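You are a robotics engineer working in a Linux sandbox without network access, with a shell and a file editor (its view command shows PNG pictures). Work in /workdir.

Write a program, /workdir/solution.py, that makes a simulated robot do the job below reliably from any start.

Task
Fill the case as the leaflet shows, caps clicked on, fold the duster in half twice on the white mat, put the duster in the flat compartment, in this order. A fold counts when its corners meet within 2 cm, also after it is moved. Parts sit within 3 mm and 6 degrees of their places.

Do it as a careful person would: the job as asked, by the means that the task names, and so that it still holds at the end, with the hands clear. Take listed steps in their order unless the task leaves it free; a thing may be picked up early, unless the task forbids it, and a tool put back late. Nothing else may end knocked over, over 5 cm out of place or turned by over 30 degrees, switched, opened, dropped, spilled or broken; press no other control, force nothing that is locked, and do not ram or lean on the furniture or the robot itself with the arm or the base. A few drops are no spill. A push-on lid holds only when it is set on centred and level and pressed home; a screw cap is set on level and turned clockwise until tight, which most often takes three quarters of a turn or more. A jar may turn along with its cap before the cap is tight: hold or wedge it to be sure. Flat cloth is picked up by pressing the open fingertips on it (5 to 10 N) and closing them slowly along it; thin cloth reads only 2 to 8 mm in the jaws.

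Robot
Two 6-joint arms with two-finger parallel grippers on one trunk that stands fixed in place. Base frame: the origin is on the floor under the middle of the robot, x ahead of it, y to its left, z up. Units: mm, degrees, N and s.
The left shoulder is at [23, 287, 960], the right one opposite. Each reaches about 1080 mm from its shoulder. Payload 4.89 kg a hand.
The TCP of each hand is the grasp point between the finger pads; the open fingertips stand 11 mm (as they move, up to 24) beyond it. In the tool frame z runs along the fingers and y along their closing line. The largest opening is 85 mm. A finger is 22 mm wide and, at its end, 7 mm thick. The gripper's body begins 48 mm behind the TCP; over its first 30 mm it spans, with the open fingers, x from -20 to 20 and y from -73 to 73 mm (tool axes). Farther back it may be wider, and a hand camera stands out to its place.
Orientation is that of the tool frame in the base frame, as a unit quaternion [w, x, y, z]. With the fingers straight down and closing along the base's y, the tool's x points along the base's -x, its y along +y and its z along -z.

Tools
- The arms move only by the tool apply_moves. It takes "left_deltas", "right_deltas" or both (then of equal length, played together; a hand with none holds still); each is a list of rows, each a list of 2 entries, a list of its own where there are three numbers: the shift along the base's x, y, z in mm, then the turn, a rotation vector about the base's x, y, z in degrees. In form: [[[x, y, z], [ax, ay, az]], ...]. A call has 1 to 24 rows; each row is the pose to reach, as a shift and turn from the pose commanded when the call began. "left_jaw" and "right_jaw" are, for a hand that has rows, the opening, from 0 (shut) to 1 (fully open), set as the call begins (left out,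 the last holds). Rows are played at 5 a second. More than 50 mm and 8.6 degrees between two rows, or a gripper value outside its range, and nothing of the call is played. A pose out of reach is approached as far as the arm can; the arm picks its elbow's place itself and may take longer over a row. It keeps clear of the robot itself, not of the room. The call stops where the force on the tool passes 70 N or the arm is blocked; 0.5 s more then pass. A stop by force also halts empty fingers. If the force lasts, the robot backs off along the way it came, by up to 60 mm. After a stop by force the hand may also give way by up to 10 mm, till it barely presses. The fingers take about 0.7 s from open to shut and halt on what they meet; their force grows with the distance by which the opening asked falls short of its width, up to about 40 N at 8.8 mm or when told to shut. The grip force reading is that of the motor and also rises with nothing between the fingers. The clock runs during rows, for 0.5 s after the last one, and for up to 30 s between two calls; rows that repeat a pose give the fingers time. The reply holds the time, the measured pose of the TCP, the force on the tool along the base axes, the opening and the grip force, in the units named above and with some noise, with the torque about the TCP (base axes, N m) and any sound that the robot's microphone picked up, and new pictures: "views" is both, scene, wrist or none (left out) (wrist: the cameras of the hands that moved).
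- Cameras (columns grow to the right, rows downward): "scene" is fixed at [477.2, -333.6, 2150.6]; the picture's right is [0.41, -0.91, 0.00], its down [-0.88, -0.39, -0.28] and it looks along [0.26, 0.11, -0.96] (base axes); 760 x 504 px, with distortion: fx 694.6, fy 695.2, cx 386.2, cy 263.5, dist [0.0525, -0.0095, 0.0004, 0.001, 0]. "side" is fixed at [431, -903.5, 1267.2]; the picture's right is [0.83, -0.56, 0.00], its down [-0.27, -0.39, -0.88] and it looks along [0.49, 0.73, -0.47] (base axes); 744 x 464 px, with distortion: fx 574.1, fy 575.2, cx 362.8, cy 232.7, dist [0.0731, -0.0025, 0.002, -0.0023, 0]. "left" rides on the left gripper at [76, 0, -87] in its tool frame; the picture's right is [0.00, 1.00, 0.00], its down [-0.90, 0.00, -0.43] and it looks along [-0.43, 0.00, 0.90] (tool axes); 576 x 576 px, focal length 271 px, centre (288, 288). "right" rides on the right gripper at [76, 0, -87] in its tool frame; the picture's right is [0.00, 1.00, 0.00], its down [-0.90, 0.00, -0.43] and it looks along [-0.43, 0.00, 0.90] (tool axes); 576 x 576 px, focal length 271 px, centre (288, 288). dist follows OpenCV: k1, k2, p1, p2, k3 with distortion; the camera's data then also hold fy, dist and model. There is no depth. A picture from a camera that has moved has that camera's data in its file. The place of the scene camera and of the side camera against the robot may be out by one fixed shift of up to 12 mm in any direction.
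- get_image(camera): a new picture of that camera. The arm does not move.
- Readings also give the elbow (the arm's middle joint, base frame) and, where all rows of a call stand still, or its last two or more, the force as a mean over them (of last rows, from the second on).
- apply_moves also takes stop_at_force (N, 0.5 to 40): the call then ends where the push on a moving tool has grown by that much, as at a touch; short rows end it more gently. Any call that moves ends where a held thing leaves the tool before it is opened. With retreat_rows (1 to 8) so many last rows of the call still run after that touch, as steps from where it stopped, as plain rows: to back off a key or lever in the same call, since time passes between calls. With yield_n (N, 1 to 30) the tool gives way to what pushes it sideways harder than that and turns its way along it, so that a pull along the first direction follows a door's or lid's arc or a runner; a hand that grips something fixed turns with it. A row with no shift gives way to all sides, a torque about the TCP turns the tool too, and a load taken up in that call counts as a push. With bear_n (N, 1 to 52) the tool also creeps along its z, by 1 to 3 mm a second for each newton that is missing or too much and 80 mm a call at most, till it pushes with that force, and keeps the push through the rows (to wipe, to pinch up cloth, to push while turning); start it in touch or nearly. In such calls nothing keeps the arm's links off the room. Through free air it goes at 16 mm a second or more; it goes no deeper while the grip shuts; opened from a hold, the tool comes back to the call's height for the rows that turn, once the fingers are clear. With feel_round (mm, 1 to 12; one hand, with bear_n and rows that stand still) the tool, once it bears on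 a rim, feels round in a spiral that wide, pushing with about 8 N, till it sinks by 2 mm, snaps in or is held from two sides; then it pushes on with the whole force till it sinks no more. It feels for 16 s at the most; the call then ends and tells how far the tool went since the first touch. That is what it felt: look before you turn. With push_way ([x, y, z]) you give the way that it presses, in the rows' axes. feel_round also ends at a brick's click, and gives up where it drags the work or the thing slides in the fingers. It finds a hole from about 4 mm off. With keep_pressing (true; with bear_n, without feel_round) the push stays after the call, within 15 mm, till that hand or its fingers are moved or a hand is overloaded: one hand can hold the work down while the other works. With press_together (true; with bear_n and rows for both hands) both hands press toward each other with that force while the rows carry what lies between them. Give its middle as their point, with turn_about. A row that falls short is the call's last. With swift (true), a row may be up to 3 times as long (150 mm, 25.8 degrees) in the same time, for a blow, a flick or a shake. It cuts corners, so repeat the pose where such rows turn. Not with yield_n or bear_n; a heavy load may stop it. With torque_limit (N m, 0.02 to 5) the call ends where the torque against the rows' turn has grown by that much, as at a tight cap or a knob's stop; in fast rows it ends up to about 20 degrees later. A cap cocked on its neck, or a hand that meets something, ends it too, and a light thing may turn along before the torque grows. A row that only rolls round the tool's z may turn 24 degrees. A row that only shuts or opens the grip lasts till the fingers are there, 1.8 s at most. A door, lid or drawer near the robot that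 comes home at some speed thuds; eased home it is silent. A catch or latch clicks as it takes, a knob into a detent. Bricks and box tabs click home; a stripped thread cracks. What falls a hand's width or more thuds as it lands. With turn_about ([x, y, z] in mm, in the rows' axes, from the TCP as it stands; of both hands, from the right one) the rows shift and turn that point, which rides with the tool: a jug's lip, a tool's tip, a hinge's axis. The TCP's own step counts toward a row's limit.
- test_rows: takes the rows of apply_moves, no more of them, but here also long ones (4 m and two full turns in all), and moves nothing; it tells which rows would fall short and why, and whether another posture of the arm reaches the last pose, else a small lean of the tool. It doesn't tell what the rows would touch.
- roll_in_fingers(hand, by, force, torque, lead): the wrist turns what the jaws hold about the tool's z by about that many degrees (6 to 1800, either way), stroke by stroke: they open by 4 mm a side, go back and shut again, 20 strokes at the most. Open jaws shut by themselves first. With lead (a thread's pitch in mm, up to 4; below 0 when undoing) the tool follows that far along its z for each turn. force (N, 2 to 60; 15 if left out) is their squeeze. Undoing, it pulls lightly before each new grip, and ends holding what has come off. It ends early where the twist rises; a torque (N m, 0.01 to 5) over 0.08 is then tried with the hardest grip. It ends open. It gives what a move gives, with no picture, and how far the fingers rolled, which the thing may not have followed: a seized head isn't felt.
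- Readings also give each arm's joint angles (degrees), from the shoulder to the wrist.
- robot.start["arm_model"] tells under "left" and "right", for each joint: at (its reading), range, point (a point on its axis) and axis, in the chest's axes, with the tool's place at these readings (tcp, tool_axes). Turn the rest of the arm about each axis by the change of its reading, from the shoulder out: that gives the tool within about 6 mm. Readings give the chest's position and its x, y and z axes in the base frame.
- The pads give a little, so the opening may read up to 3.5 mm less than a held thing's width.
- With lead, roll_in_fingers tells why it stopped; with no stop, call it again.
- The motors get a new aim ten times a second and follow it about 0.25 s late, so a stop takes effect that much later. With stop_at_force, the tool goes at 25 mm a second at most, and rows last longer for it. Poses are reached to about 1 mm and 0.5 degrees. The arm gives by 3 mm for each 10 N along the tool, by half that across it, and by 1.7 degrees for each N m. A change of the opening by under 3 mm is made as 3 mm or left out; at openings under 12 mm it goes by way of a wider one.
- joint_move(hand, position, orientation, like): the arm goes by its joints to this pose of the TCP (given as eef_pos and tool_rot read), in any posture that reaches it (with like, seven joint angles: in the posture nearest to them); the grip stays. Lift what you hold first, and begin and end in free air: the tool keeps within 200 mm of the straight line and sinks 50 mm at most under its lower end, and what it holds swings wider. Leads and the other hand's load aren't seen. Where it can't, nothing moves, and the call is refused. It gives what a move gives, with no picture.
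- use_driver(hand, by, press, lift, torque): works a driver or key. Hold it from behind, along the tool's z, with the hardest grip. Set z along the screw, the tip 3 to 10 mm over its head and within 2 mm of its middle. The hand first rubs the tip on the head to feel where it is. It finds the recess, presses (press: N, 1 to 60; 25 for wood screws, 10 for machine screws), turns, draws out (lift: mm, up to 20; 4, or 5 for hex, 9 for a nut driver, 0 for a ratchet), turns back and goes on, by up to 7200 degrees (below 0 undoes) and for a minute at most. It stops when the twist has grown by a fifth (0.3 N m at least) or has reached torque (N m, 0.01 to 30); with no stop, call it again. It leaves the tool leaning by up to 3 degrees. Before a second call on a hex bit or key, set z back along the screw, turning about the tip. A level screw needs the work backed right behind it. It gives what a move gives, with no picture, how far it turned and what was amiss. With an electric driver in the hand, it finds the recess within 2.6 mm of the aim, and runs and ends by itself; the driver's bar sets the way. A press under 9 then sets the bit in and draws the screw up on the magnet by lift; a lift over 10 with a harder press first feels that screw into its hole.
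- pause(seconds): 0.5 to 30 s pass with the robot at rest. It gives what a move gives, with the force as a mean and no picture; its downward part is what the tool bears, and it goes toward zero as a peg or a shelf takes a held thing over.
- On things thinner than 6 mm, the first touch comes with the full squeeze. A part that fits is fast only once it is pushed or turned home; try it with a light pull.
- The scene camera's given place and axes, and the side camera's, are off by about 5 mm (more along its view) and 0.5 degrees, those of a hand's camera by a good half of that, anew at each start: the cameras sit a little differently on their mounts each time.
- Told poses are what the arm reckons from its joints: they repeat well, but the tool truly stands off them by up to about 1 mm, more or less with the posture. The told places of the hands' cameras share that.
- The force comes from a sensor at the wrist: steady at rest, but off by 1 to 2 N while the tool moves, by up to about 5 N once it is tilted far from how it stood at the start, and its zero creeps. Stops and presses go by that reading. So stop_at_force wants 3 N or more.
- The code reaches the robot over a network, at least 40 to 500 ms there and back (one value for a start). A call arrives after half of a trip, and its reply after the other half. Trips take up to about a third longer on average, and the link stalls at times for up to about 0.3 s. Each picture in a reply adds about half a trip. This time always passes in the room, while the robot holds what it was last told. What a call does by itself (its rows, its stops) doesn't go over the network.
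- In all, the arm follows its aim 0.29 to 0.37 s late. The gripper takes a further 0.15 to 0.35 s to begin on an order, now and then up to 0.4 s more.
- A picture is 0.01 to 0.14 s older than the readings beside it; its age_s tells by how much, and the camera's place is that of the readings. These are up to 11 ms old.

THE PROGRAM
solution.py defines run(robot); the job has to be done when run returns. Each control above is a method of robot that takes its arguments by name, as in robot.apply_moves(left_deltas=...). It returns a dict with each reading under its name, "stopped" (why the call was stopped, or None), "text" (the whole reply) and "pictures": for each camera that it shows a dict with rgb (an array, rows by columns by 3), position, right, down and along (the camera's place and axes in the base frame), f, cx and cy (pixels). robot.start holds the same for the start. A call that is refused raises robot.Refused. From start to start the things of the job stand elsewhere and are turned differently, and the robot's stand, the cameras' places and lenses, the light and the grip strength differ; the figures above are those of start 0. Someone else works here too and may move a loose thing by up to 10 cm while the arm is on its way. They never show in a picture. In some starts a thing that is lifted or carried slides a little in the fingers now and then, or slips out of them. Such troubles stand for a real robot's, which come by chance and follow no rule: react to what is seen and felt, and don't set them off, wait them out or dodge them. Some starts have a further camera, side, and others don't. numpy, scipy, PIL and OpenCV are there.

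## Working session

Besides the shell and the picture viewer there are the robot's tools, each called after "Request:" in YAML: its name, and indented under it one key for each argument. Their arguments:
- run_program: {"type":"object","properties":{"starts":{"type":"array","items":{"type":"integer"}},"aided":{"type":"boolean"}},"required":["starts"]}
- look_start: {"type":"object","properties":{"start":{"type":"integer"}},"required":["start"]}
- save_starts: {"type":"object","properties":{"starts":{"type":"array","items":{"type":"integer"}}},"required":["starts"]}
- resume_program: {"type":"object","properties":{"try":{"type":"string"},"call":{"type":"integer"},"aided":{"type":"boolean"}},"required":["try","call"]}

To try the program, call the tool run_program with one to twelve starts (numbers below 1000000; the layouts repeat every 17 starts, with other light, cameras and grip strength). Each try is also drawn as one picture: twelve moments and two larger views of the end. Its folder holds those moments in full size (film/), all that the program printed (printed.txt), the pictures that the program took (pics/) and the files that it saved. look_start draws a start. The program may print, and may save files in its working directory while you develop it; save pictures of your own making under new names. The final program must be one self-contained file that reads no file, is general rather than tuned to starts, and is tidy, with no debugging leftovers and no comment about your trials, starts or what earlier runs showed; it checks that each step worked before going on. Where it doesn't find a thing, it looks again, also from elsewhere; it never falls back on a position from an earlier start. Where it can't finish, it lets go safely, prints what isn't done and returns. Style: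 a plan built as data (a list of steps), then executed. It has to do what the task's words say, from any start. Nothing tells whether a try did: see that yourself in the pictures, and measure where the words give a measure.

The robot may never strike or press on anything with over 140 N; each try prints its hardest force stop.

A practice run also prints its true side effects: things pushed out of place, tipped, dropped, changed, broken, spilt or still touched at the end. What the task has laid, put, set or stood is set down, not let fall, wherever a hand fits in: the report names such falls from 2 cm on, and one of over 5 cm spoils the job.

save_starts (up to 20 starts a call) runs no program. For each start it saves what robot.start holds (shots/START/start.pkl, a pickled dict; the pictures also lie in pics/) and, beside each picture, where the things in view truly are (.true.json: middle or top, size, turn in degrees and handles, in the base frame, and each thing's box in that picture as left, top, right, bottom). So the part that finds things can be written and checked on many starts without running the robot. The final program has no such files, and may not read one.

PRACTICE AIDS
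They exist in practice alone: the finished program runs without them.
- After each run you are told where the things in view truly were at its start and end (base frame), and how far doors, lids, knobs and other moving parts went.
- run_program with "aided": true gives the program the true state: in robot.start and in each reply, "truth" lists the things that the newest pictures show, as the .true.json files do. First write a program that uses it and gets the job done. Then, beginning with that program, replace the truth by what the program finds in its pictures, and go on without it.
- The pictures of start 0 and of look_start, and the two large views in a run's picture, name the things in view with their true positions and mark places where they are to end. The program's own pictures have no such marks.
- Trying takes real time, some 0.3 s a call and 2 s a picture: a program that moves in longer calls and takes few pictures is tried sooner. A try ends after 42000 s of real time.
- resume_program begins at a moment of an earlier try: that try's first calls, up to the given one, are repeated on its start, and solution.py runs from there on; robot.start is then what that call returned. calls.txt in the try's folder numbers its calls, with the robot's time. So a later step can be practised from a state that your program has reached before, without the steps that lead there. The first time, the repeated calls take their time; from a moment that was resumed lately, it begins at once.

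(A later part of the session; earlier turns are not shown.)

```bash
cd /workdir; ls; wc -l src/*.py exp/*.py
```

```text
build.sh
exp
old
pics
runs
shots
solution.py
src
start0
tmp
   133 src/a_base.py
   225 src/b_rig.py
    77 src/c_set.py
   170 src/d_vision.py
   334 src/e_bench.py
   114 src/f_outline.py
   419 src/g_duster.py
    36 src/z_plan.py
   104 exp/dev.py
    17 exp/e1.py
    17 exp/e2.py
    17 exp/e3.py
    14 exp/e4.py
    79 exp/lib0.py
    80 exp/lib1.py
    13 exp/lib2.py
   174 exp/old2_f_outline.py
   375 exp/old2_g_duster.py
   200 exp/old3_f_outline.py
   437 exp/old3_g_duster.py
   163 exp/old_f_outline.py
   347 exp/old_g_duster.py
    50 exp/x.py
    19 exp/x_air.py
    63 exp/x_case1.py
     9 exp/x_case2.py
     9 exp/x_cloth.py
    16 exp/x_crease.py
    48 exp/x_ear.py
    56 exp/x_flip.py
    53 exp/x_fold.py
    54 exp/x_fold1.py
    23 exp/x_mid.py
    18 exp/x_move.py
    37 exp/x_page.py
    38 exp/x_pinch.py
    24 exp/x_reach.py
    22 exp/x_rel.py
     6 exp/x_scoop.py
     4 exp/x_spread.py
    18 exp/x_tent.py
  4112 total
```

```bash
cd /workdir; cat src/g_duster.py
```

```text
# ---------------------------------------------------------------- handling the duster

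FLOOR = TABLE + 2  # top of the mat
SIDES = {LEFT: 1, RIGHT: -1}
OTHER = {LEFT: RIGHT, RIGHT: LEFT}
PLY = 0.65  # thickness of one layer under a fingertip
LINE = 80.0  # bearing from the right hand to the left when they lay the duster out
LEDGE = CASE[1] / 2 - 5  # inner face of the case's wall that is next to the mat, in the case's axes
READY = (vec(640, -400, 1100), tool(20, 10))  # the right hand, far enough out to turn level without meeting the body
ROUNDS = 5
FLAT = 10


def tilt(way, angle):
    """The turn that swings the fingertips of an upright hand towards a direction."""
    return Rotation.from_rotvec(at(heading(bearing(way) - 90), 0) * angle, degrees=True)


@dataclass
class Grip:
    """How a hand stands on the cloth."""
    spot: np.ndarray  # between the open fingers
    inward: np.ndarray  # along the closing line, towards the bulk of the cloth
    upright: Rotation
    cost: float = 0.0
    rise: float = 0.0  # by how much the inner finger stands above the outer one

    def stance(self, gap, height=0.0, ahead=0.0):
        """The tool pose that has the fingertips at a height above the mat and `ahead` inwards of the spot."""
        rotation = tilt(self.inward, np.degrees(np.arctan(self.rise / (max(gap, 14) + 7)))) * self.upright
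        width = rotation.apply(vec(1, 0, 0))
        lowest = width * (-11 * np.clip(width[2] / 0.15, -1, 1))
        tips = at(self.spot + self.inward * ahead, FLOOR + height) - lowest
        return tips - rotation.apply(UP) * fingertips(gap), rotation


class Duster:
    """Spreads, folds and moves the duster. Creases stay in it, so its corners are never pinched."""

    def __init__(self, rig, bench):
        self.rig, self.bench = rig, bench
        self.mat = None
        self.outline = None  # as last seen with the hands clear
        self.holding = set()

    # ---- looking

    def sight_mat(self, middle, distance, yaw):
        self.rig.travel({LEFT: self.rig.viewpoint(LEFT, at(middle, FLOOR), distance, yaw)}, LEVEL + 30, dwell=1)
        view = self.rig.view(LEFT)
        return view, mat_edges(view, middle)

    def locate_mat(self):
        """Find the mat, and by its edges how the left hand's camera sits."""
        rig = self.rig
        rig.travel({RIGHT: PARKED[RIGHT]}, LEVEL + 30)
        beside = self.bench.case.middle + (0, 300)
        guesses = [find_mat(rig.view("scene"), *WORKSPACE, 6), beside, beside + (0, 150), beside - (120, 0)]
        for guess in (guess for guess in guesses if guess is not None):
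            middle = find_mat(self.sight_mat(guess, 480, 0)[0], guess, 380, 3)
            if middle is None:
                continue
            sightings = [self.sight_mat(middle, *pose) for pose in ((400, -65), (330, 65), (390, 0))]
            if all(len(edges) > 15 for _, edges in sightings):
                mount, pose, misfit = fit_mount(sightings, mat_errors, [*middle, 0])
                if misfit < 2.5:
                    rig.mounts[LEFT], self.mat = mount, pose[:2]
                    return
        raise Trouble("the mat was not found")

    def look(self, target, distance, height=1):
        """Take the duster's outline from above a place, for edges that lie `height` above the mat."""
        rig, target = self.rig, at(target, FLOOR)
        goals = {LEFT: rig.viewpoint(LEFT, target, distance, 0), RIGHT: PARKED[RIGHT]}
        rig.travel({hand: goals[hand] for hand in HANDS if hand not in self.holding}, LEVEL, jaw=JAW_MAX, dwell=1)
        self.outline = Outline(Plan(rig.view(LEFT), target, 340, FLOOR + height))
        return self.outline

    # ---- holding

    def tips(self, hand):
        return self.rig.position(hand) + self.rig.rotation(hand).apply(UP) * TIP

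    def yaw(self, hand):
        return bearing(self.rig.rotation(hand).apply(vec(0, 1, 0))) - 90

    def holds(self, hands):
        return all(self.rig.gap(hand) > 0.45 for hand in hands)

    def plan_grip(self, hand, spot, inward, yaw, swings=(0,)):
        """The easiest way to close a hand along `inward` at a spot, turned to the side of `yaw`; or None."""
        arm, options = self.rig.arms[hand], []
        side = 90 * np.sign(wrap(yaw - bearing(inward)))
        for swing, lean in itertools.product(swings, range(-36, 37, 4)):
            grip = Grip(spot, heading(bearing(inward) + swing), tool(bearing(inward) + swing + side, lean))
            pose = grip.stance(50)
            if arm.slack(*pose) > 12 and abs(arm.twist(*pose)) < 166:
                room = self.bench.clearance(*pose, 56, spot)
                grip.cost = abs(swing) + abs(lean) + 10 * max(10 - room, 0)
                options += [grip] * (room > 2)
        return min(options, key=lambda grip: grip.cost, default=None)

    def bear(self, grips, gap, ahead=0.0, force=10, **options):
        """Set the jaws and slide the hands, while they press on the cloth."""
        paths = {}
        for hand, grip in grips.items():
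            position, rotation = grip.stance(gap, ahead=ahead)
            shortening = max(fingertips(self.rig.gap(hand)) - fingertips(gap), 0)
            paths[hand] = [(at(position, self.rig.position(hand)[2] - shortening), rotation)]
        self.rig.move(paths, jaw=gap, bear_n=force, push_way=DOWN, **options)

    def load(self, hand, inward):
        """The moment about the fingertips that tips the hand along a direction, and the force that it bears."""
        force = self.rig.force(hand)
        moment = 1000 * np.array(self.rig.reading[hand + "_torque"]) - np.cross(
            self.tips(hand) - self.rig.position(hand), force)
        return vec(moment @ at(heading(bearing(inward) + 90), 0), force[2])

    def set_down(self, grips, opening):
        """Press the open fingertips on the cloth, and tip each hand until both its fingers bear alike."""
        if self.rig.travel({hand: grip.stance(opening, 40) for hand, grip in grips.items()}, LEVEL - 30, jaw=opening):
            return False
        self.rig.move({hand: [grip.stance(opening, grip.rise + 5)] for hand, grip in grips.items()}, step=22, dwell=2)
        idle = {hand: self.load(hand, grip.inward) for hand, grip in grips.items()}
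        for _ in range(5):
            self.bear(grips, opening, dwell=2)
            loads = {hand: self.load(hand, grip.inward) - idle[hand] for hand, grip in grips.items()}
            outer = {hand: np.clip(moment / max(force, 1) / (opening / 2 + 3.5), -1, 1)
                     for hand, (moment, force) in loads.items()}
            for hand, grip in grips.items():
                grip.rise -= 0.6 * outer[hand]
            if max(map(abs, outer.values())) < 0.6:
                break
        self.holding.update(grips)
        return True

    def pinch(self, grips, opening, inwards=0.0):
        """Pinch up a pleat of the top layer with each hand; returns whether all hold one.

        With `inwards` at 1 only the outer finger travels, at 0 both do.
        """
        if not self.set_down(grips, opening):
            return False
        for share, force, dwell in ((0.75, 10, 1), (0.5, 10, 1), (0.27, 10, 1), (0, 6, 4)):
            self.bear(grips, share * opening, inwards * (1 - share) * opening / 2, force, dwell=dwell)
        return self.holds(grips)

    def carry(self, paths, held=None, **options):
        """Move the fingertips along paths of (point, rotation); returns whether the cloth stayed in."""
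        poses = {hand: [] for hand in paths}
        for hand, path in paths.items():
            for point, rotation in path:
                rotation = self.rig.arms[hand].eased(point + UP * TIP, rotation, 25)
                poses[hand].append((point - rotation.apply(UP) * TIP, rotation))
        self.rig.move(poses, **options)
        return self.holds(held or paths)

    def let_go(self, hands=HANDS, opening=24):
        hands = [hand for hand in hands if hand in self.holding]
        if hands:
            self.rig.stay(hands, jaw=opening, dwell=2)
            self.rig.shift(hands, UP * 60, step=30)
            self.holding.difference_update(hands)

    def put_down(self):
        """Let go, after lowering onto the mat whatever still hangs from a hand."""
        for hand in sorted(self.holding, key=lambda hand: (self.holds([hand]), -self.tips(hand)[2])):
            if self.holding == {hand} and self.holds([hand]) and self.tips(hand)[2] > FLOOR + 60:
                rotation, other = tool(self.rig.arms[hand].radial(self.mat)), OTHER[hand]
                self.rig.travel({other: PARKED[other]}, LEVEL + 100)
                self.carry({hand: [(at(self.mat + (-70, -60), FLOOR + 380), rotation),
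                                   (at(self.mat + (0, 40), FLOOR + 30), rotation)]})
            self.let_go([hand], 50)

    # ---- spreading

    def hanger(self):
        """Where both hands can hold the duster up, as nearly above the mat as they reach."""
        place, base = np.maximum(self.mat, (640, 130)), self.rig.arms[RIGHT].base[:2]
        while norm(place - base) > 885:
            place = place + heading(-125) * 5
        return at(place, FLOOR + min(780 + 885 - norm(place - base), 820))

    def ahead(self):
        return np.mean([arm.radial(self.hanger()) for arm in self.rig.arms.values()])

    def aloft(self, hand, yaw, pitch, roll=0.0):
        """A hand that points at the hanger, by `yaw` from its own side and by `pitch` from below."""
        return tool(self.ahead() - SIDES[hand] * yaw, 90 + pitch) * turn("z", SIDES[hand] * roll)

    def pluck(self, outline):
        """Take the heap by its top with the left hand, and hang it up."""
        rig, arm = self.rig, self.rig.arms[LEFT]
        places = outline.middle + np.mgrid[-120:121:6, -120:121:6].reshape(2, -1).T
        across = heading(bearing(fit_line(outline.points)[1]) + 90)
        grips = (self.plan_grip(LEFT, spot, across, arm.radial(spot), (0, 30, -30, 90))
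                 for spot in sorted(places, key=outline.depth)[:-200:-5])
        grip = next(filter(None, grips), None)
        if grip is None:
            raise Trouble("the duster lies where no hand fits in")
        self.holding.add(LEFT)
        for height in (25, 16, 7) * (outline.cover < 0.4):
            rig.travel({LEFT: grip.stance(0, 80)}, LEVEL - 30, jaw=56)
            rig.go(LEFT, *grip.stance(0, height), step=20, dwell=1)
            rig.stay([LEFT], jaw=0, dwell=2)
            if rig.gap(LEFT) > 1.1:
                break
        else:
            self.pinch({LEFT: grip}, 56)
        if not (self.holds([LEFT]) and self.carry({LEFT: [(at(grip.spot, FLOOR + 330), grip.upright)]})):
            return False
        return self.carry({LEFT: [(self.hanger() - UP * 60, self.aloft(LEFT, 22, -10))], RIGHT: [READY]}, held=[LEFT])

    def inspect(self, hand):
        """Look from three sides at what hangs from the other hand, once it has come to rest."""
        rig, top, views = self.rig, self.tips(OTHER[hand]), []
        for sight in (64, 27, -10):
            rotation = self.aloft(hand, 18 + sight / 3, 0)
            eye = top - at(heading(self.ahead() - SIDES[hand] * sight) * 260, min(310, top[2] - FLOOR - 450))
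            rig.go(hand, eye - rotation.apply(CAMERA), rotation, jaw=JAW_MAX, dwell=1)
            if not views:
                rig.call("pause", seconds=5)
            views.append(rig.view(hand))
        return Dangle(views, top)

    def catch(self, hand, dangle):
        """Take the hanging duster's lowest corner by its faces, from below."""
        rig = self.rig
        arm, wanted = rig.arms[hand], SIDES[hand] * (self.ahead() - dangle.bearing)

        def cost(angles):
            rotation = self.aloft(hand, *angles)
            poses = [(dangle.hold - at(rotation.apply(UP) * back, 15), rotation) for back in (12, 150)]
            strain = sum(max(20 - arm.slack(*pose), 0) + max(arm.skew(*pose) - 55, 0) + max(arm.bend(*pose) - 268, 0)
                         for pose in poses)
            return abs(wrap(angles[0] - wanted, 180)) - 1.5 * angles[1] + 5 * strain

        rotation = self.aloft(hand, *min(itertools.product(range(-20, 71, 5), range(16, 37, 4)), key=cost))
        along = rotation.apply(UP)
        position = dangle.hold - along * 12
        rig.move({hand: [(position - at(unit(along[:2]) * back, below), rotation)
                         for back, below in ((125, 20), (65, 25))]}, jaw=70)
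        rig.go(hand, position, rotation, step=24, dwell=1)
        for opening, dwell in ((25, 1), (0, 3)):
            rig.stay([hand], jaw=opening, dwell=dwell)
        self.holding.add(hand)
        return self.holds([hand])

    def wheel(self, lower, last, span):
        """Turn the hands round each other, with the duster between them; at 180 degrees they have changed places."""
        upper = OTHER[lower]
        rolled = abs(self.rig.arms[upper].twist(self.rig.position(upper), self.rig.rotation(upper))) > 90
        paths = {hand: [] for hand in HANDS}
        for hand, angle in itertools.product(HANDS, range(15, last + 1, 15)):
            phase = angle if hand == lower else 180 - angle
            down, aside = heading(phase) * span / 2
            yaw, pitch, roll = (np.interp(phase, (0, 90, 180), row) for row in ((22, 35, 22), (36, 0, -10), (0, 90, 165)))
            paths[hand].append((self.hanger() + at(heading(self.ahead() + 90 * SIDES[hand]) * aside, -down - span / 2),
                                self.aloft(hand, yaw, pitch, roll * (rolled or hand == lower))))
        return self.carry(paths)

    def hang_by_diagonal(self):
        """Pass the duster from hand to hand by its lowest end, until two opposite corners are held."""
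        hand, cornered = RIGHT, False
        for _ in range(6):
            dangle = self.inspect(hand)
            if dangle.hold is None or not self.holds([OTHER[hand]]):
                break
            if self.catch(hand, dangle):
                span = norm(self.tips(LEFT) - self.tips(RIGHT)) - 8
                if cornered and span > 1.08 * SIDE:
                    return self.wheel(hand, 90, span)
                if not self.wheel(hand, 180, span - 6):
                    break
                hand, cornered = OTHER[hand], True
            self.rig.stay([hand], jaw=60, dwell=2)
            self.rig.shift([hand], at(self.rig.rotation(hand).apply(UP) * -130, -10))
            self.holding.discard(hand)
        return False

    def lay_triangle(self):
        """Lay the duster down from its diagonal, with both free corners towards the robot."""
        span, room = norm(self.tips(LEFT) - self.tips(RIGHT)), ramp(self.mat[0], 480, 760)

        def follow(stations, **options):
            return self.carry({hand: [(at(self.mat + (ahead, 55 + side * span / 2), FLOOR + height),
                                       turn("y", -pitch * room) * tool(-90 * side, lean))
                                      for ahead, height, pitch, lean in stations]
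                               for hand, side in SIDES.items()}, **options)

        back = max(-180, 280 - self.mat[0])
        return (follow([(back, 330, 45, 24), (back, 205, 30, 24)], dwell=3)
                and follow([(back + 20, 175, 25, 24), (0, 26, 0, 10), (20, 18, 0, 10)], step=30))

    def stroke(self, start, end, force=5):
        """Draw the top layer along with the left hand's shut fingertips."""
        rig, arm = self.rig, self.rig.arms[LEFT]
        for lean in sorted(range(-36, 37, 4), key=abs):
            grips = [Grip(spot, heading(arm.radial(start) + 90), tool(arm.radial(start), lean)) for spot in (start, end)]
            if all(arm.slack(*grip.stance(0)) > 12 for grip in grips):
                break
        rig.travel({LEFT: grips[0].stance(0, 30)}, LEVEL - 30, jaw=0)
        rig.go(LEFT, *grips[0].stance(0, 4), step=20, dwell=1)
        self.bear({LEFT: grips[0]}, 0, force=force, dwell=2)
        self.bear({LEFT: grips[1]}, 0, force=force, step=16, dwell=1)
        rig.shift([LEFT], UP * 70, step=25)

    def unroll(self):
        """Push the flap that lies on top outwards, so that its fold rolls away, until it falls open."""
        self.let_go(opening=30)
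        for _ in range(4):
            outline = self.look(self.mat + (10, 50), 430)
            corner, fold = outline.ear()
            depth, way = norm(corner - fold), unit(corner - fold)
            if depth < 50 or not outline.whole:
                break
            inside = depth - np.interp(depth, (80, 160), (28, 52))
            self.stroke(fold - way * inside, fold + way * max(inside - 55, 20 - inside))

    def spread(self):
        """Work the duster flat on the mat."""
        self.look(self.mat + (-15, 0), 400)
        for count in range(ROUNDS):
            if not self.outline.whole:
                self.look(self.outline.middle, 460)
            if self.outline.misfit(SIDE - 2, SIDE - 2) < FLAT + 2 * count:
                return
            if self.pluck(self.outline) and self.hang_by_diagonal() and self.lay_triangle():
                self.unroll()
            else:
                self.put_down()
                self.look(self.mat + (-15, 0), 400)
        raise Trouble("the duster could not be spread out")

    # ---- folding

    def lay_halves(self, end, line, span, raised):
        """Lay the halves that hang from both hands down towards the robot, the right hand staying `raised`."""
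        def follow(stations, **options):
            return self.carry({hand: [(at(end + heading(line - 90) * ahead + heading(line) * (side * span / 2 - right),
                                          FLOOR + height + raised * (side < 0)), tool(line + 90 + 90 * side))
                                      for ahead, right, height in stations] for hand, side in SIDES.items()}, **options)

        lift = {hand: [(at(self.tips(hand), FLOOR + 165), tool(self.yaw(hand)))] for hand in HANDS}
        return (self.carry(lift, step=30) and follow([(150, 10, 165)], step=30)
                and follow([(157, 10, 134)], step=20, dwell=3)
                and follow([(120, 10, 108), (24, 10, 12), (0, 0, 6)], step=22))

    def halve(self):
        """Lift the duster by its middle line, so that the halves hang together, and lay them on the mat.

        They are then shifted until one end stands out over the case's wall, where a finger gets under it.
        """
        a, b, c, d = min((np.roll(self.outline.corners(), k, 0) for k in range(4)),
                         key=lambda q: abs(wrap(bearing(q[2] + q[3] - q[0] - q[1]) - LINE)))
        spine, inward = (c + d - a - b) / 2, unit(b + c - a - d)
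        span, case = norm(spine) - 40, self.bench.case
        grips = {hand: self.plan_grip(hand, (a + b + c + d) / 4 + unit(spine) * side * span / 2, inward,
                                      bearing(-side * spine)) for hand, side in SIDES.items()}
        end = case.place((-135, LEDGE - 23 + norm(spine) / 2))
        if None not in grips.values() and self.pinch(grips, 44):
            if self.lay_halves(vec(max(end[0], self.mat[0] - 140), self.mat[1] - 25), 90, span - 2, 0):
                self.lay_halves(end, case.yaw + 90, span - 3, WALL - FLOOR)
        self.let_go()
        return self.look(case.place((-85, LEDGE + 70)), 300, 4).misfit(SIDE, SIDE / 2 - 2) < 15

    def quarter(self):
        """Take the end that stands out over the wall by its faces, and fold it over onto the other end."""
        rig, eye, height = self.rig, self.outline.plan.view.position, WALL + 3
        a, b, c, d = self.outline.corners()
        a, b = (eye[:2] + (corner - eye[:2]) * (eye[2] - height) / (eye[2] - FLOOR - 4) for corner in (a, b))
        first, last = heading(bearing(b - a) + 90), heading(bearing(c - d) + 90)
        rim, gap = at(b + (a - b) * 0.45, height), 46
        for lean in range(0, 40, 2):
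            rotation, depth = tilt(first, 40) * tool(bearing(first) - 90, lean), 19 - lean / 6
            along, across = rotation.apply(UP), rotation.apply(vec(0, 1, 0))
            position = rim + across * gap / 2 + tilt(first, 40).apply(-UP) * depth - along * fingertips(gap)
            if rig.arms[LEFT].slack(position - at(first * 22, 0), rotation) > 12:
                break
        outside = position - at(first * 22, 0)
        rig.travel({LEFT: (outside + UP * 30, rotation)}, LEVEL - 30, jaw=gap)
        rig.go(LEFT, outside, rotation, stop_at_force=8)
        rig.move({LEFT: [(position, rotation), (position + UP * 12, rotation)]}, step=8)
        for opening, dwell in ((28, 1), (12, 1), (0, 3)):
            rig.stay([LEFT], jaw=opening, dwell=dwell)
        self.holding.add(LEFT)
        if self.holds([LEFT]):
            start, end = self.tips(LEFT)[:2], c + (d - c) * 0.45 - last * depth
            swing = wrap(bearing(last) - bearing(first))
            arc = ((0.08, 58, 28), (0.25, 84, 8), (0.48, 96, -12), (0.72, 80, -32), (0.91, 44, -45), (1, 11, -45))
            self.carry({LEFT: [(at(start + (end - start) * f, FLOOR + z),
                                tilt(heading(bearing(first) + swing * f), angle)
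                                * tool(bearing(first) - 90 + swing * f, lean * max(1 - 1.4 * f, 0)))
                               for f, z, angle in arc]}, step=28, dwell=1)
            rig.shift([LEFT], rig.rotation(LEFT).apply(vec(0, -10, 0)), jaw=20, dwell=2)
            rig.shift([LEFT], at(last * 36, 8), step=12)
        self.let_go()
        return self.look((c + d) / 2 - last * 60, 240, 4).misfit(SIDE / 2, SIDE / 2) < 15

    def stow(self):
        """Draw the folded duster by its second fold into the compartment."""
        a, b, c, d = self.outline.corners()
        inward, opening, case = heading(bearing(b - a) + 90), 44, self.bench.case
        grip = self.plan_grip(LEFT, (a + b) / 2 + inward * (20 - opening / 2), inward, bearing(inward) - 90)
        home, way = case.place(COMPARTMENT), heading(case.yaw - 90)
        if grip:
            grip.rise = 4 * PLY
        if grip and self.set_down({LEFT: grip}, opening):
            grip.rise -= 0.3
            for gap in (36, 28, 20, 12, 0):
                self.bear({LEFT: grip}, gap, (opening - gap) / 2, dwell=1 if gap else 3)
            if self.holds([LEFT]):
                self.carry({LEFT: [(at(self.tips(LEFT)[:2] - inward * 10, FLOOR + 15), grip.upright)]}, step=10, dwell=2)
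                self.carry({LEFT: [(at(home + way * ahead, z), tool(case.yaw))
                                   for ahead, z in ((-150, FLOOR + 45), (5, FLOOR + 45), (56, BED + 10))]}, step=20)
        self.let_go(opening=14)
        return self.look(home, 240, 7).misfit(SIDE / 2, SIDE / 2) < 18
```

```bash
cd /workdir; cat src/a_base.py src/b_rig.py
```

```text
"""Fill the eyepiece case, click the caps on, fold the duster twice and put it away."""
import itertools
from dataclasses import dataclass

import cv2
import numpy as np
from scipy.optimize import least_squares
from scipy.spatial.transform import Rotation

LEFT, RIGHT = "left", "right"
HANDS = (LEFT, RIGHT)
UP = np.array([0.0, 0.0, 1.0])
JAW_MAX = 85.0
CAMERA = np.array([76.0, 0.0, -87.0])  # hand camera in the tool frame
TIP = 24.0  # how far the shut fingertips stand beyond the TCP


class Trouble(Exception):
    """A step cannot be finished."""


# ---------------------------------------------------------------- geometry

def vec(*values):
    return np.array(values, float)


def at(xy, z):
    return vec(xy[0], xy[1], z)


def norm(v):
    return float(np.linalg.norm(v))


def unit(v):
    return np.asarray(v, float) / max(norm(v), 1e-9)


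def heading(angle):
    return vec(np.cos(np.radians(angle)), np.sin(np.radians(angle)))


def bearing(v):
    return float(np.degrees(np.arctan2(v[1], v[0])))


def wrap(angle, period=360.0):
    return (angle + period / 2) % period - period / 2


def ramp(x, zero, one):
    return np.clip((x - zero) / (one - zero), 0, 1)


def cross2(a, b):
    return a[..., 0] * b[..., 1] - a[..., 1] * b[..., 0]


def turn(axis, angle):
    return Rotation.from_euler(axis, angle, degrees=True)


def tool(yaw=0.0, lean=0.0):
    """Fingers down, closing across the bearing `yaw`, their tips leaning towards it by `lean`."""
    return turn("z", yaw) * turn("y", -lean) * Rotation.from_quat([0, 1, 0, 0])


# ---------------------------------------------------------------- arm

class Arm:
    """Reach of one arm, from the robot's own arm model."""

    def __init__(self, model, chest):
        points = np.array(model["point"], float)
        axes = np.array(model["axis"], float)
        tcp = np.array(model["tcp"], float)
        along = np.array(model["tool_axes"], float)[2]
        flat = lambda v: v - axes[1] * (v @ axes[1])
        self.base = points[0] + chest
        self.upper = norm(flat(points[3] - points[1]))
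        self.fore = norm(flat(points[4] - points[3]))
        self.hand = float((tcp - points[5]) @ along)
        wrist = tcp - self.hand * along
        self.knuckle = norm(wrist - points[5])
        self.offset = float((wrist - points[0]) @ axes[1])

    def plane(self, position, rotation):
        """Bearing of the arm's plane, and the way from the shoulder to the forearm's end."""
        along = rotation.apply(UP)
        wrist = position - self.hand * along - self.base
        radius = max(norm(wrist[:2]), abs(self.offset) + 1)
        azimuth = bearing(wrist) - np.degrees(np.arcsin(self.offset / radius))
        normal = at(heading(azimuth + 90), 0)
        end = wrist - self.offset * normal - self.knuckle * unit(np.cross(along, normal))
        return azimuth, end

    def slack(self, position, rotation):
        """Millimetres that the arm has to spare at this pose, before it is stretched out or meets its shoulder."""
        wrist = position - self.hand * rotation.apply(UP) - self.base
        return min(self.upper + self.fore - norm(self.plane(position, rotation)[1]),
                   norm(wrist[:2]) - 280 + 0.8 * max(wrist[2] - 72, 0))

    def radial(self, position):
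        return bearing(np.asarray(position)[:2] - self.base[:2])

    def eased(self, position, rotation, slack=18.0):
        """The rotation, leaned outwards or inwards no more than it takes to reach the position."""
        axis = at(heading(self.radial(position) - 90), 0)
        outwards = 1 if norm(position[:2] - self.base[:2]) > 500 else -1
        for lean in outwards * np.arange(0, 62, 2):
            leaned = Rotation.from_rotvec(axis * lean, degrees=True) * rotation
            if self.slack(position, leaned) >= slack:
                break
        return leaned

    def bend(self, position, rotation):
        """Angle of the first wrist joint, which ends at 273 degrees."""
        azimuth, end = self.plane(position, rotation)
        out, along, reach = at(heading(azimuth), 0), rotation.apply(UP), norm(end)
        fore = np.arccos(np.clip((self.fore ** 2 + reach ** 2 - self.upper ** 2) / (2 * self.fore * reach), -1, 1))
        return float(np.degrees(np.arctan2(end @ out, end[2]) + fore + np.arctan2(along @ out, -along[2])))

    def skew(self, position, rotation):
        """Angle between the hand and the arm's plane; at 90 degrees the wrist locks."""
        normal = at(heading(self.plane(position, rotation)[0] + 90), 0)
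        return float(np.degrees(np.arcsin(abs(rotation.apply(UP) @ normal))))

    def twist(self, position, rotation):
        """Turn of the last wrist joint, 0 with the camera towards the shoulder."""
        normal = at(heading(self.plane(position, rotation)[0] + 90), 0)
        local = rotation.inv().apply(normal)
        return float(np.degrees(np.arctan2(-local[0], local[1])))


# ---------------------------------------------------------------- cameras

class View:
    """One picture with the camera's place and lens."""

    def __init__(self, picture, mount=None, jaws_open=False):
        self.rgb = np.ascontiguousarray(picture["rgb"])
        self.free = np.ones(self.rgb.shape[:2], np.uint8)  # where the picture shows the room
        if mount is not None:
            self.free[318:] = 0
            self.free[318:440, 212:364] = jaws_open
        self.told_position = np.array(picture["position"], float)
        told = np.column_stack([picture[k] for k in ("right", "down", "along")])
        self.told_axes = Rotation.from_matrix(told).as_matrix()
        self.focal = vec(picture["f"], picture.get("fy", picture["f"]))
        self.centre = vec(picture["cx"], picture["cy"]) - 0.5
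        self.dist = np.array(picture.get("dist", np.zeros(5)), float)
        self.correct(np.zeros(6) if mount is None else mount)

    def correct(self, mount):
        """Apply a shift (mm) and a turn (degrees) of the camera, both in its own axes."""
        self.position = self.told_position + self.told_axes @ mount[:3]
        self.axes = self.told_axes @ Rotation.from_rotvec(mount[3:], degrees=True).as_matrix()

    def project(self, points):
        local = (np.asarray(points, float) - self.position) @ self.axes
        depth = np.maximum(local[..., 2], 1.0)
        x, y = np.clip(local[..., 0] / depth, -2, 2), np.clip(local[..., 1] / depth, -2, 2)
        k1, k2, p1, p2, k3 = self.dist
        r2 = x * x + y * y
        gain = 1 + r2 * (k1 + r2 * (k2 + r2 * k3))
        bent = np.stack([x * gain + 2 * p1 * x * y + p2 * (r2 + 2 * x * x),
                         y * gain + 2 * p2 * x * y + p1 * (r2 + 2 * y * y)], -1)
        return bent * self.focal + self.centre

    def on_plane(self, pixels, z):
        """Where the rays through the pixels meet the height z."""
        pixels = np.asarray(pixels, float)
        scaled = ((pixels - self.centre) / self.focal).reshape(-1, 1, 2)
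        ideal = cv2.undistortPoints(scaled, np.eye(3), self.dist).reshape(pixels.shape)
        rays = np.concatenate([ideal, np.ones_like(ideal[..., :1])], -1) @ self.axes.T
        return self.position + rays * ((z - self.position[2]) / rays[..., 2])[..., None]

    def sees(self, pixels):
        """Whether pixels lie in the picture and are not known to be hidden."""
        inside = ((pixels >= 2) & (pixels < vec(*self.free.shape[::-1]) - 3)).all(-1)
        return inside & (self.sample(pixels, self.free) > 0)

    def hide(self, points):
        """Take what lies behind a solid, given by points round it, for unseen."""
        cv2.fillConvexPoly(self.free, cv2.convexHull(self.project(points).round().astype(np.int32)), 0)

    def sample(self, pixels, image=None):
        image = self.rgb if image is None else image
        grid = np.asarray(pixels, np.float32)
        flat = grid.reshape(-1, grid.shape[-2] if grid.ndim > 1 else 1, 2)
        values = cv2.remap(image, flat, None, cv2.INTER_LINEAR, borderMode=cv2.BORDER_REPLICATE)
        return values.reshape(grid.shape[:-1] + image.shape[2:])


class Plan:
    """A picture redrawn as a ground plan at one height; columns run along x, rows along y."""

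    def __init__(self, view, middle, half, z, scale=1.0):
        self.view, self.scale = view, scale
        self.origin = np.asarray(middle[:2], float) - half
        xs, ys = (np.arange(0, 2 * h, scale) for h in np.broadcast_to(half, 2))
        x, y = np.meshgrid(xs + self.origin[0], ys + self.origin[1])
        self.pixels = view.project(np.stack([x, y, np.full_like(x, z)], -1))
        self.seen = view.sees(self.pixels)

    def of(self, image):
        """An image that is aligned with the picture, redrawn; zero where the picture shows nothing."""
        values = self.view.sample(self.pixels, image.astype(np.float32))
        values[~self.seen] = 0
        return values

    @property
    def rgb(self):
        return self.of(self.view.rgb)

    def ring_mean(self, image, inner, outer):
        """For each cell, the mean of the redrawn image over a ring (mm) round it."""
        reach = np.arange(-np.ceil(outer / self.scale), np.ceil(outer / self.scale) + 1) * self.scale
        radius = np.hypot(*np.meshgrid(reach, reach))
        soft = self.scale / 2
        kernel = ramp(radius, outer + soft, outer - soft) * (ramp(radius, inner - soft, inner + soft) if inner else 1)
        return cv2.filter2D(self.of(image), -1, kernel / kernel.sum(), borderType=cv2.BORDER_CONSTANT)

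    def peaks(self, score, least, apart, count):
        """(score, place) of the best cells, at least `apart` mm from each other."""
        score, found = score.astype(np.float32), []
        while len(found) < count:
            _, best, _, cell = cv2.minMaxLoc(score)
            if best < least:
                break
            found.append((best, self.place(cell)))
            cv2.circle(score, cell, int(apart / self.scale), 0, -1)
        return found

    def place(self, cells):
        return self.origin + np.asarray(cells, float) * self.scale

    def places(self):
        return self.place(np.stack(np.indices(self.seen.shape)[::-1], -1))

    def cell(self, places):
        return (np.asarray(places, float)[..., :2] - self.origin) / self.scale


# ---------------------------------------------------------------- motion

class Rig:
    """The robot's controls, with absolute poses and the latest readings."""

    def __init__(self, robot):
        self.robot = robot
        self.reading = robot.start
        chest = np.array(robot.start["chest position"], float)
        self.arms = {hand: Arm(robot.start["arm_model"][hand], chest) for hand in HANDS}
        self.mounts = {hand: np.zeros(6) for hand in HANDS}
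        self.snaps = 0

    def position(self, hand):
        return np.array(self.reading[hand + "_eef_pos"], float)

    def rotation(self, hand):
        w, x, y, z = self.reading[hand + "_tool_rot"]
        return Rotation.from_quat([x, y, z, w])

    def force(self, hand):
        return np.array(self.reading[hand + "_contact_force"], float)

    def gap(self, hand):
        return float(self.reading[hand + "_finger_gap"])

    def call(self, control, **arguments):
        reply = getattr(self.robot, control)(**arguments)
        if LEFT + "_eef_pos" in reply:
            self.reading = reply
        self.snaps += any(sound in str(reply.get("heard")) for sound in ("snap", "click"))
        return reply

    def view(self, camera):
        reply = self.call("get_image", camera=camera)
        return View(reply["pictures"][camera], self.mounts.get(camera), camera in HANDS and self.gap(camera) > 80)

    def turning(self, hand, start, end):
        """Rotation along a leg as a function of its fraction, never through the wrist's stop."""
        first, last = (self.arms[hand].twist(*pose) for pose in (start, end))
        roll = first - last if abs(first - last) > 130 else 0.0
        rest = (end[1] * turn("z", -roll) * start[1].inv()).as_rotvec()
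        angle = abs(roll) + np.degrees(norm(rest))
        return angle, lambda f: Rotation.from_rotvec(rest * f) * start[1] * turn("z", roll * f)

    def move(self, paths, jaw=None, step=46.0, spin=8.0, dwell=0, **options):
        """Take each hand through its list of (position, rotation); None keeps either as it is.

        Returns why the robot stopped early, or None.
        """
        rows = {hand: [] for hand in paths}
        now = {hand: (self.position(hand), self.rotation(hand)) for hand in paths}
        for leg in zip(*paths.values()):
            ends = {hand: (now[hand][0] if p is None else np.asarray(p, float),
                           now[hand][1] if r is None else r) for hand, (p, r) in zip(paths, leg)}
            turns = {hand: self.turning(hand, now[hand], ends[hand]) for hand in paths}
            count = max(max(norm(ends[h][0] - now[h][0]) / step, turns[h][0] / spin) for h in paths)
            count = max(1, int(np.ceil(count - 1e-6)))
            for hand in paths:
                shift = ends[hand][0] - now[hand][0]
                rows[hand] += [(now[hand][0] + shift * i / count, turns[hand][1](i / count))
                               for i in range(1, count + 1)]
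            now = ends
        for poses in rows.values():
            poses += poses[-1:] * dwell
        total = len(next(iter(rows.values())))
        size = int(np.ceil(total / np.ceil(total / 24)))
        origins = {hand: (self.position(hand), self.rotation(hand)) for hand in paths}
        for first in range(0, total, size):
            arguments = dict(options)
            for hand, poses in rows.items():
                p0, r0 = poses[first - 1] if first else origins[hand]
                arguments[hand + "_deltas"] = [
                    [(p - p0).tolist(), (r * r0.inv()).as_rotvec(degrees=True).tolist()]
                    for p, r in poses[first:first + size]]
                opening = jaw.get(hand) if isinstance(jaw, dict) else jaw
                if opening is not None:
                    arguments[hand + "_jaw"] = float(np.clip(opening / JAW_MAX, 0, 1))
            stopped = self.call("apply_moves", **arguments)["stopped"]
            if stopped:
                return stopped
        return None

    def go(self, hand, position=None, rotation=None, **options):
        return self.move({hand: [(position, rotation)]}, **options)

    def shift(self, hands, by, **options):
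        return self.move({hand: [(self.position(hand) + by, None)] for hand in hands}, **options)

    def stay(self, hands, **options):
        return self.move({hand: [(None, None)] for hand in hands}, **options)

    def travel(self, goals, level, **options):
        """Go to each hand's (position, rotation), sideways only at or above the height `level`."""
        paths = {}
        for hand, (position, rotation) in goals.items():
            arm, here, held = self.arms[hand], self.position(hand), self.rotation(hand)
            rise, above = at(here, max(here[2], level)), at(position, max(position[2], level))
            paths[hand] = [(rise, arm.eased(rise, held, 8)), (above, arm.eased(above, rotation, 8)),
                           (position, rotation)]
        stands = {hand: [self.position(hand)] + [p for p, _ in path] for hand, path in paths.items()}
        legs = [i for i in range(3) if i == 1 or any(norm(s[i + 1] - s[i]) > 1 for s in stands.values())]
        return self.move({hand: [path[i] for i in legs] for hand, path in paths.items()}, **options)

    def viewpoint(self, hand, target, distance, yaw, lean=0.0):
        """Tool pose that has the target in the middle of the free part of the hand's picture."""
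        ray = turn("y", -6).apply(UP)
        for extra in range(0, 45, 3):
            rotation = tool(yaw, lean + extra)
            position = target - rotation.apply(CAMERA + ray * distance)
            if self.arms[hand].slack(position, rotation) > 15:
                break
        return position, rotation
```

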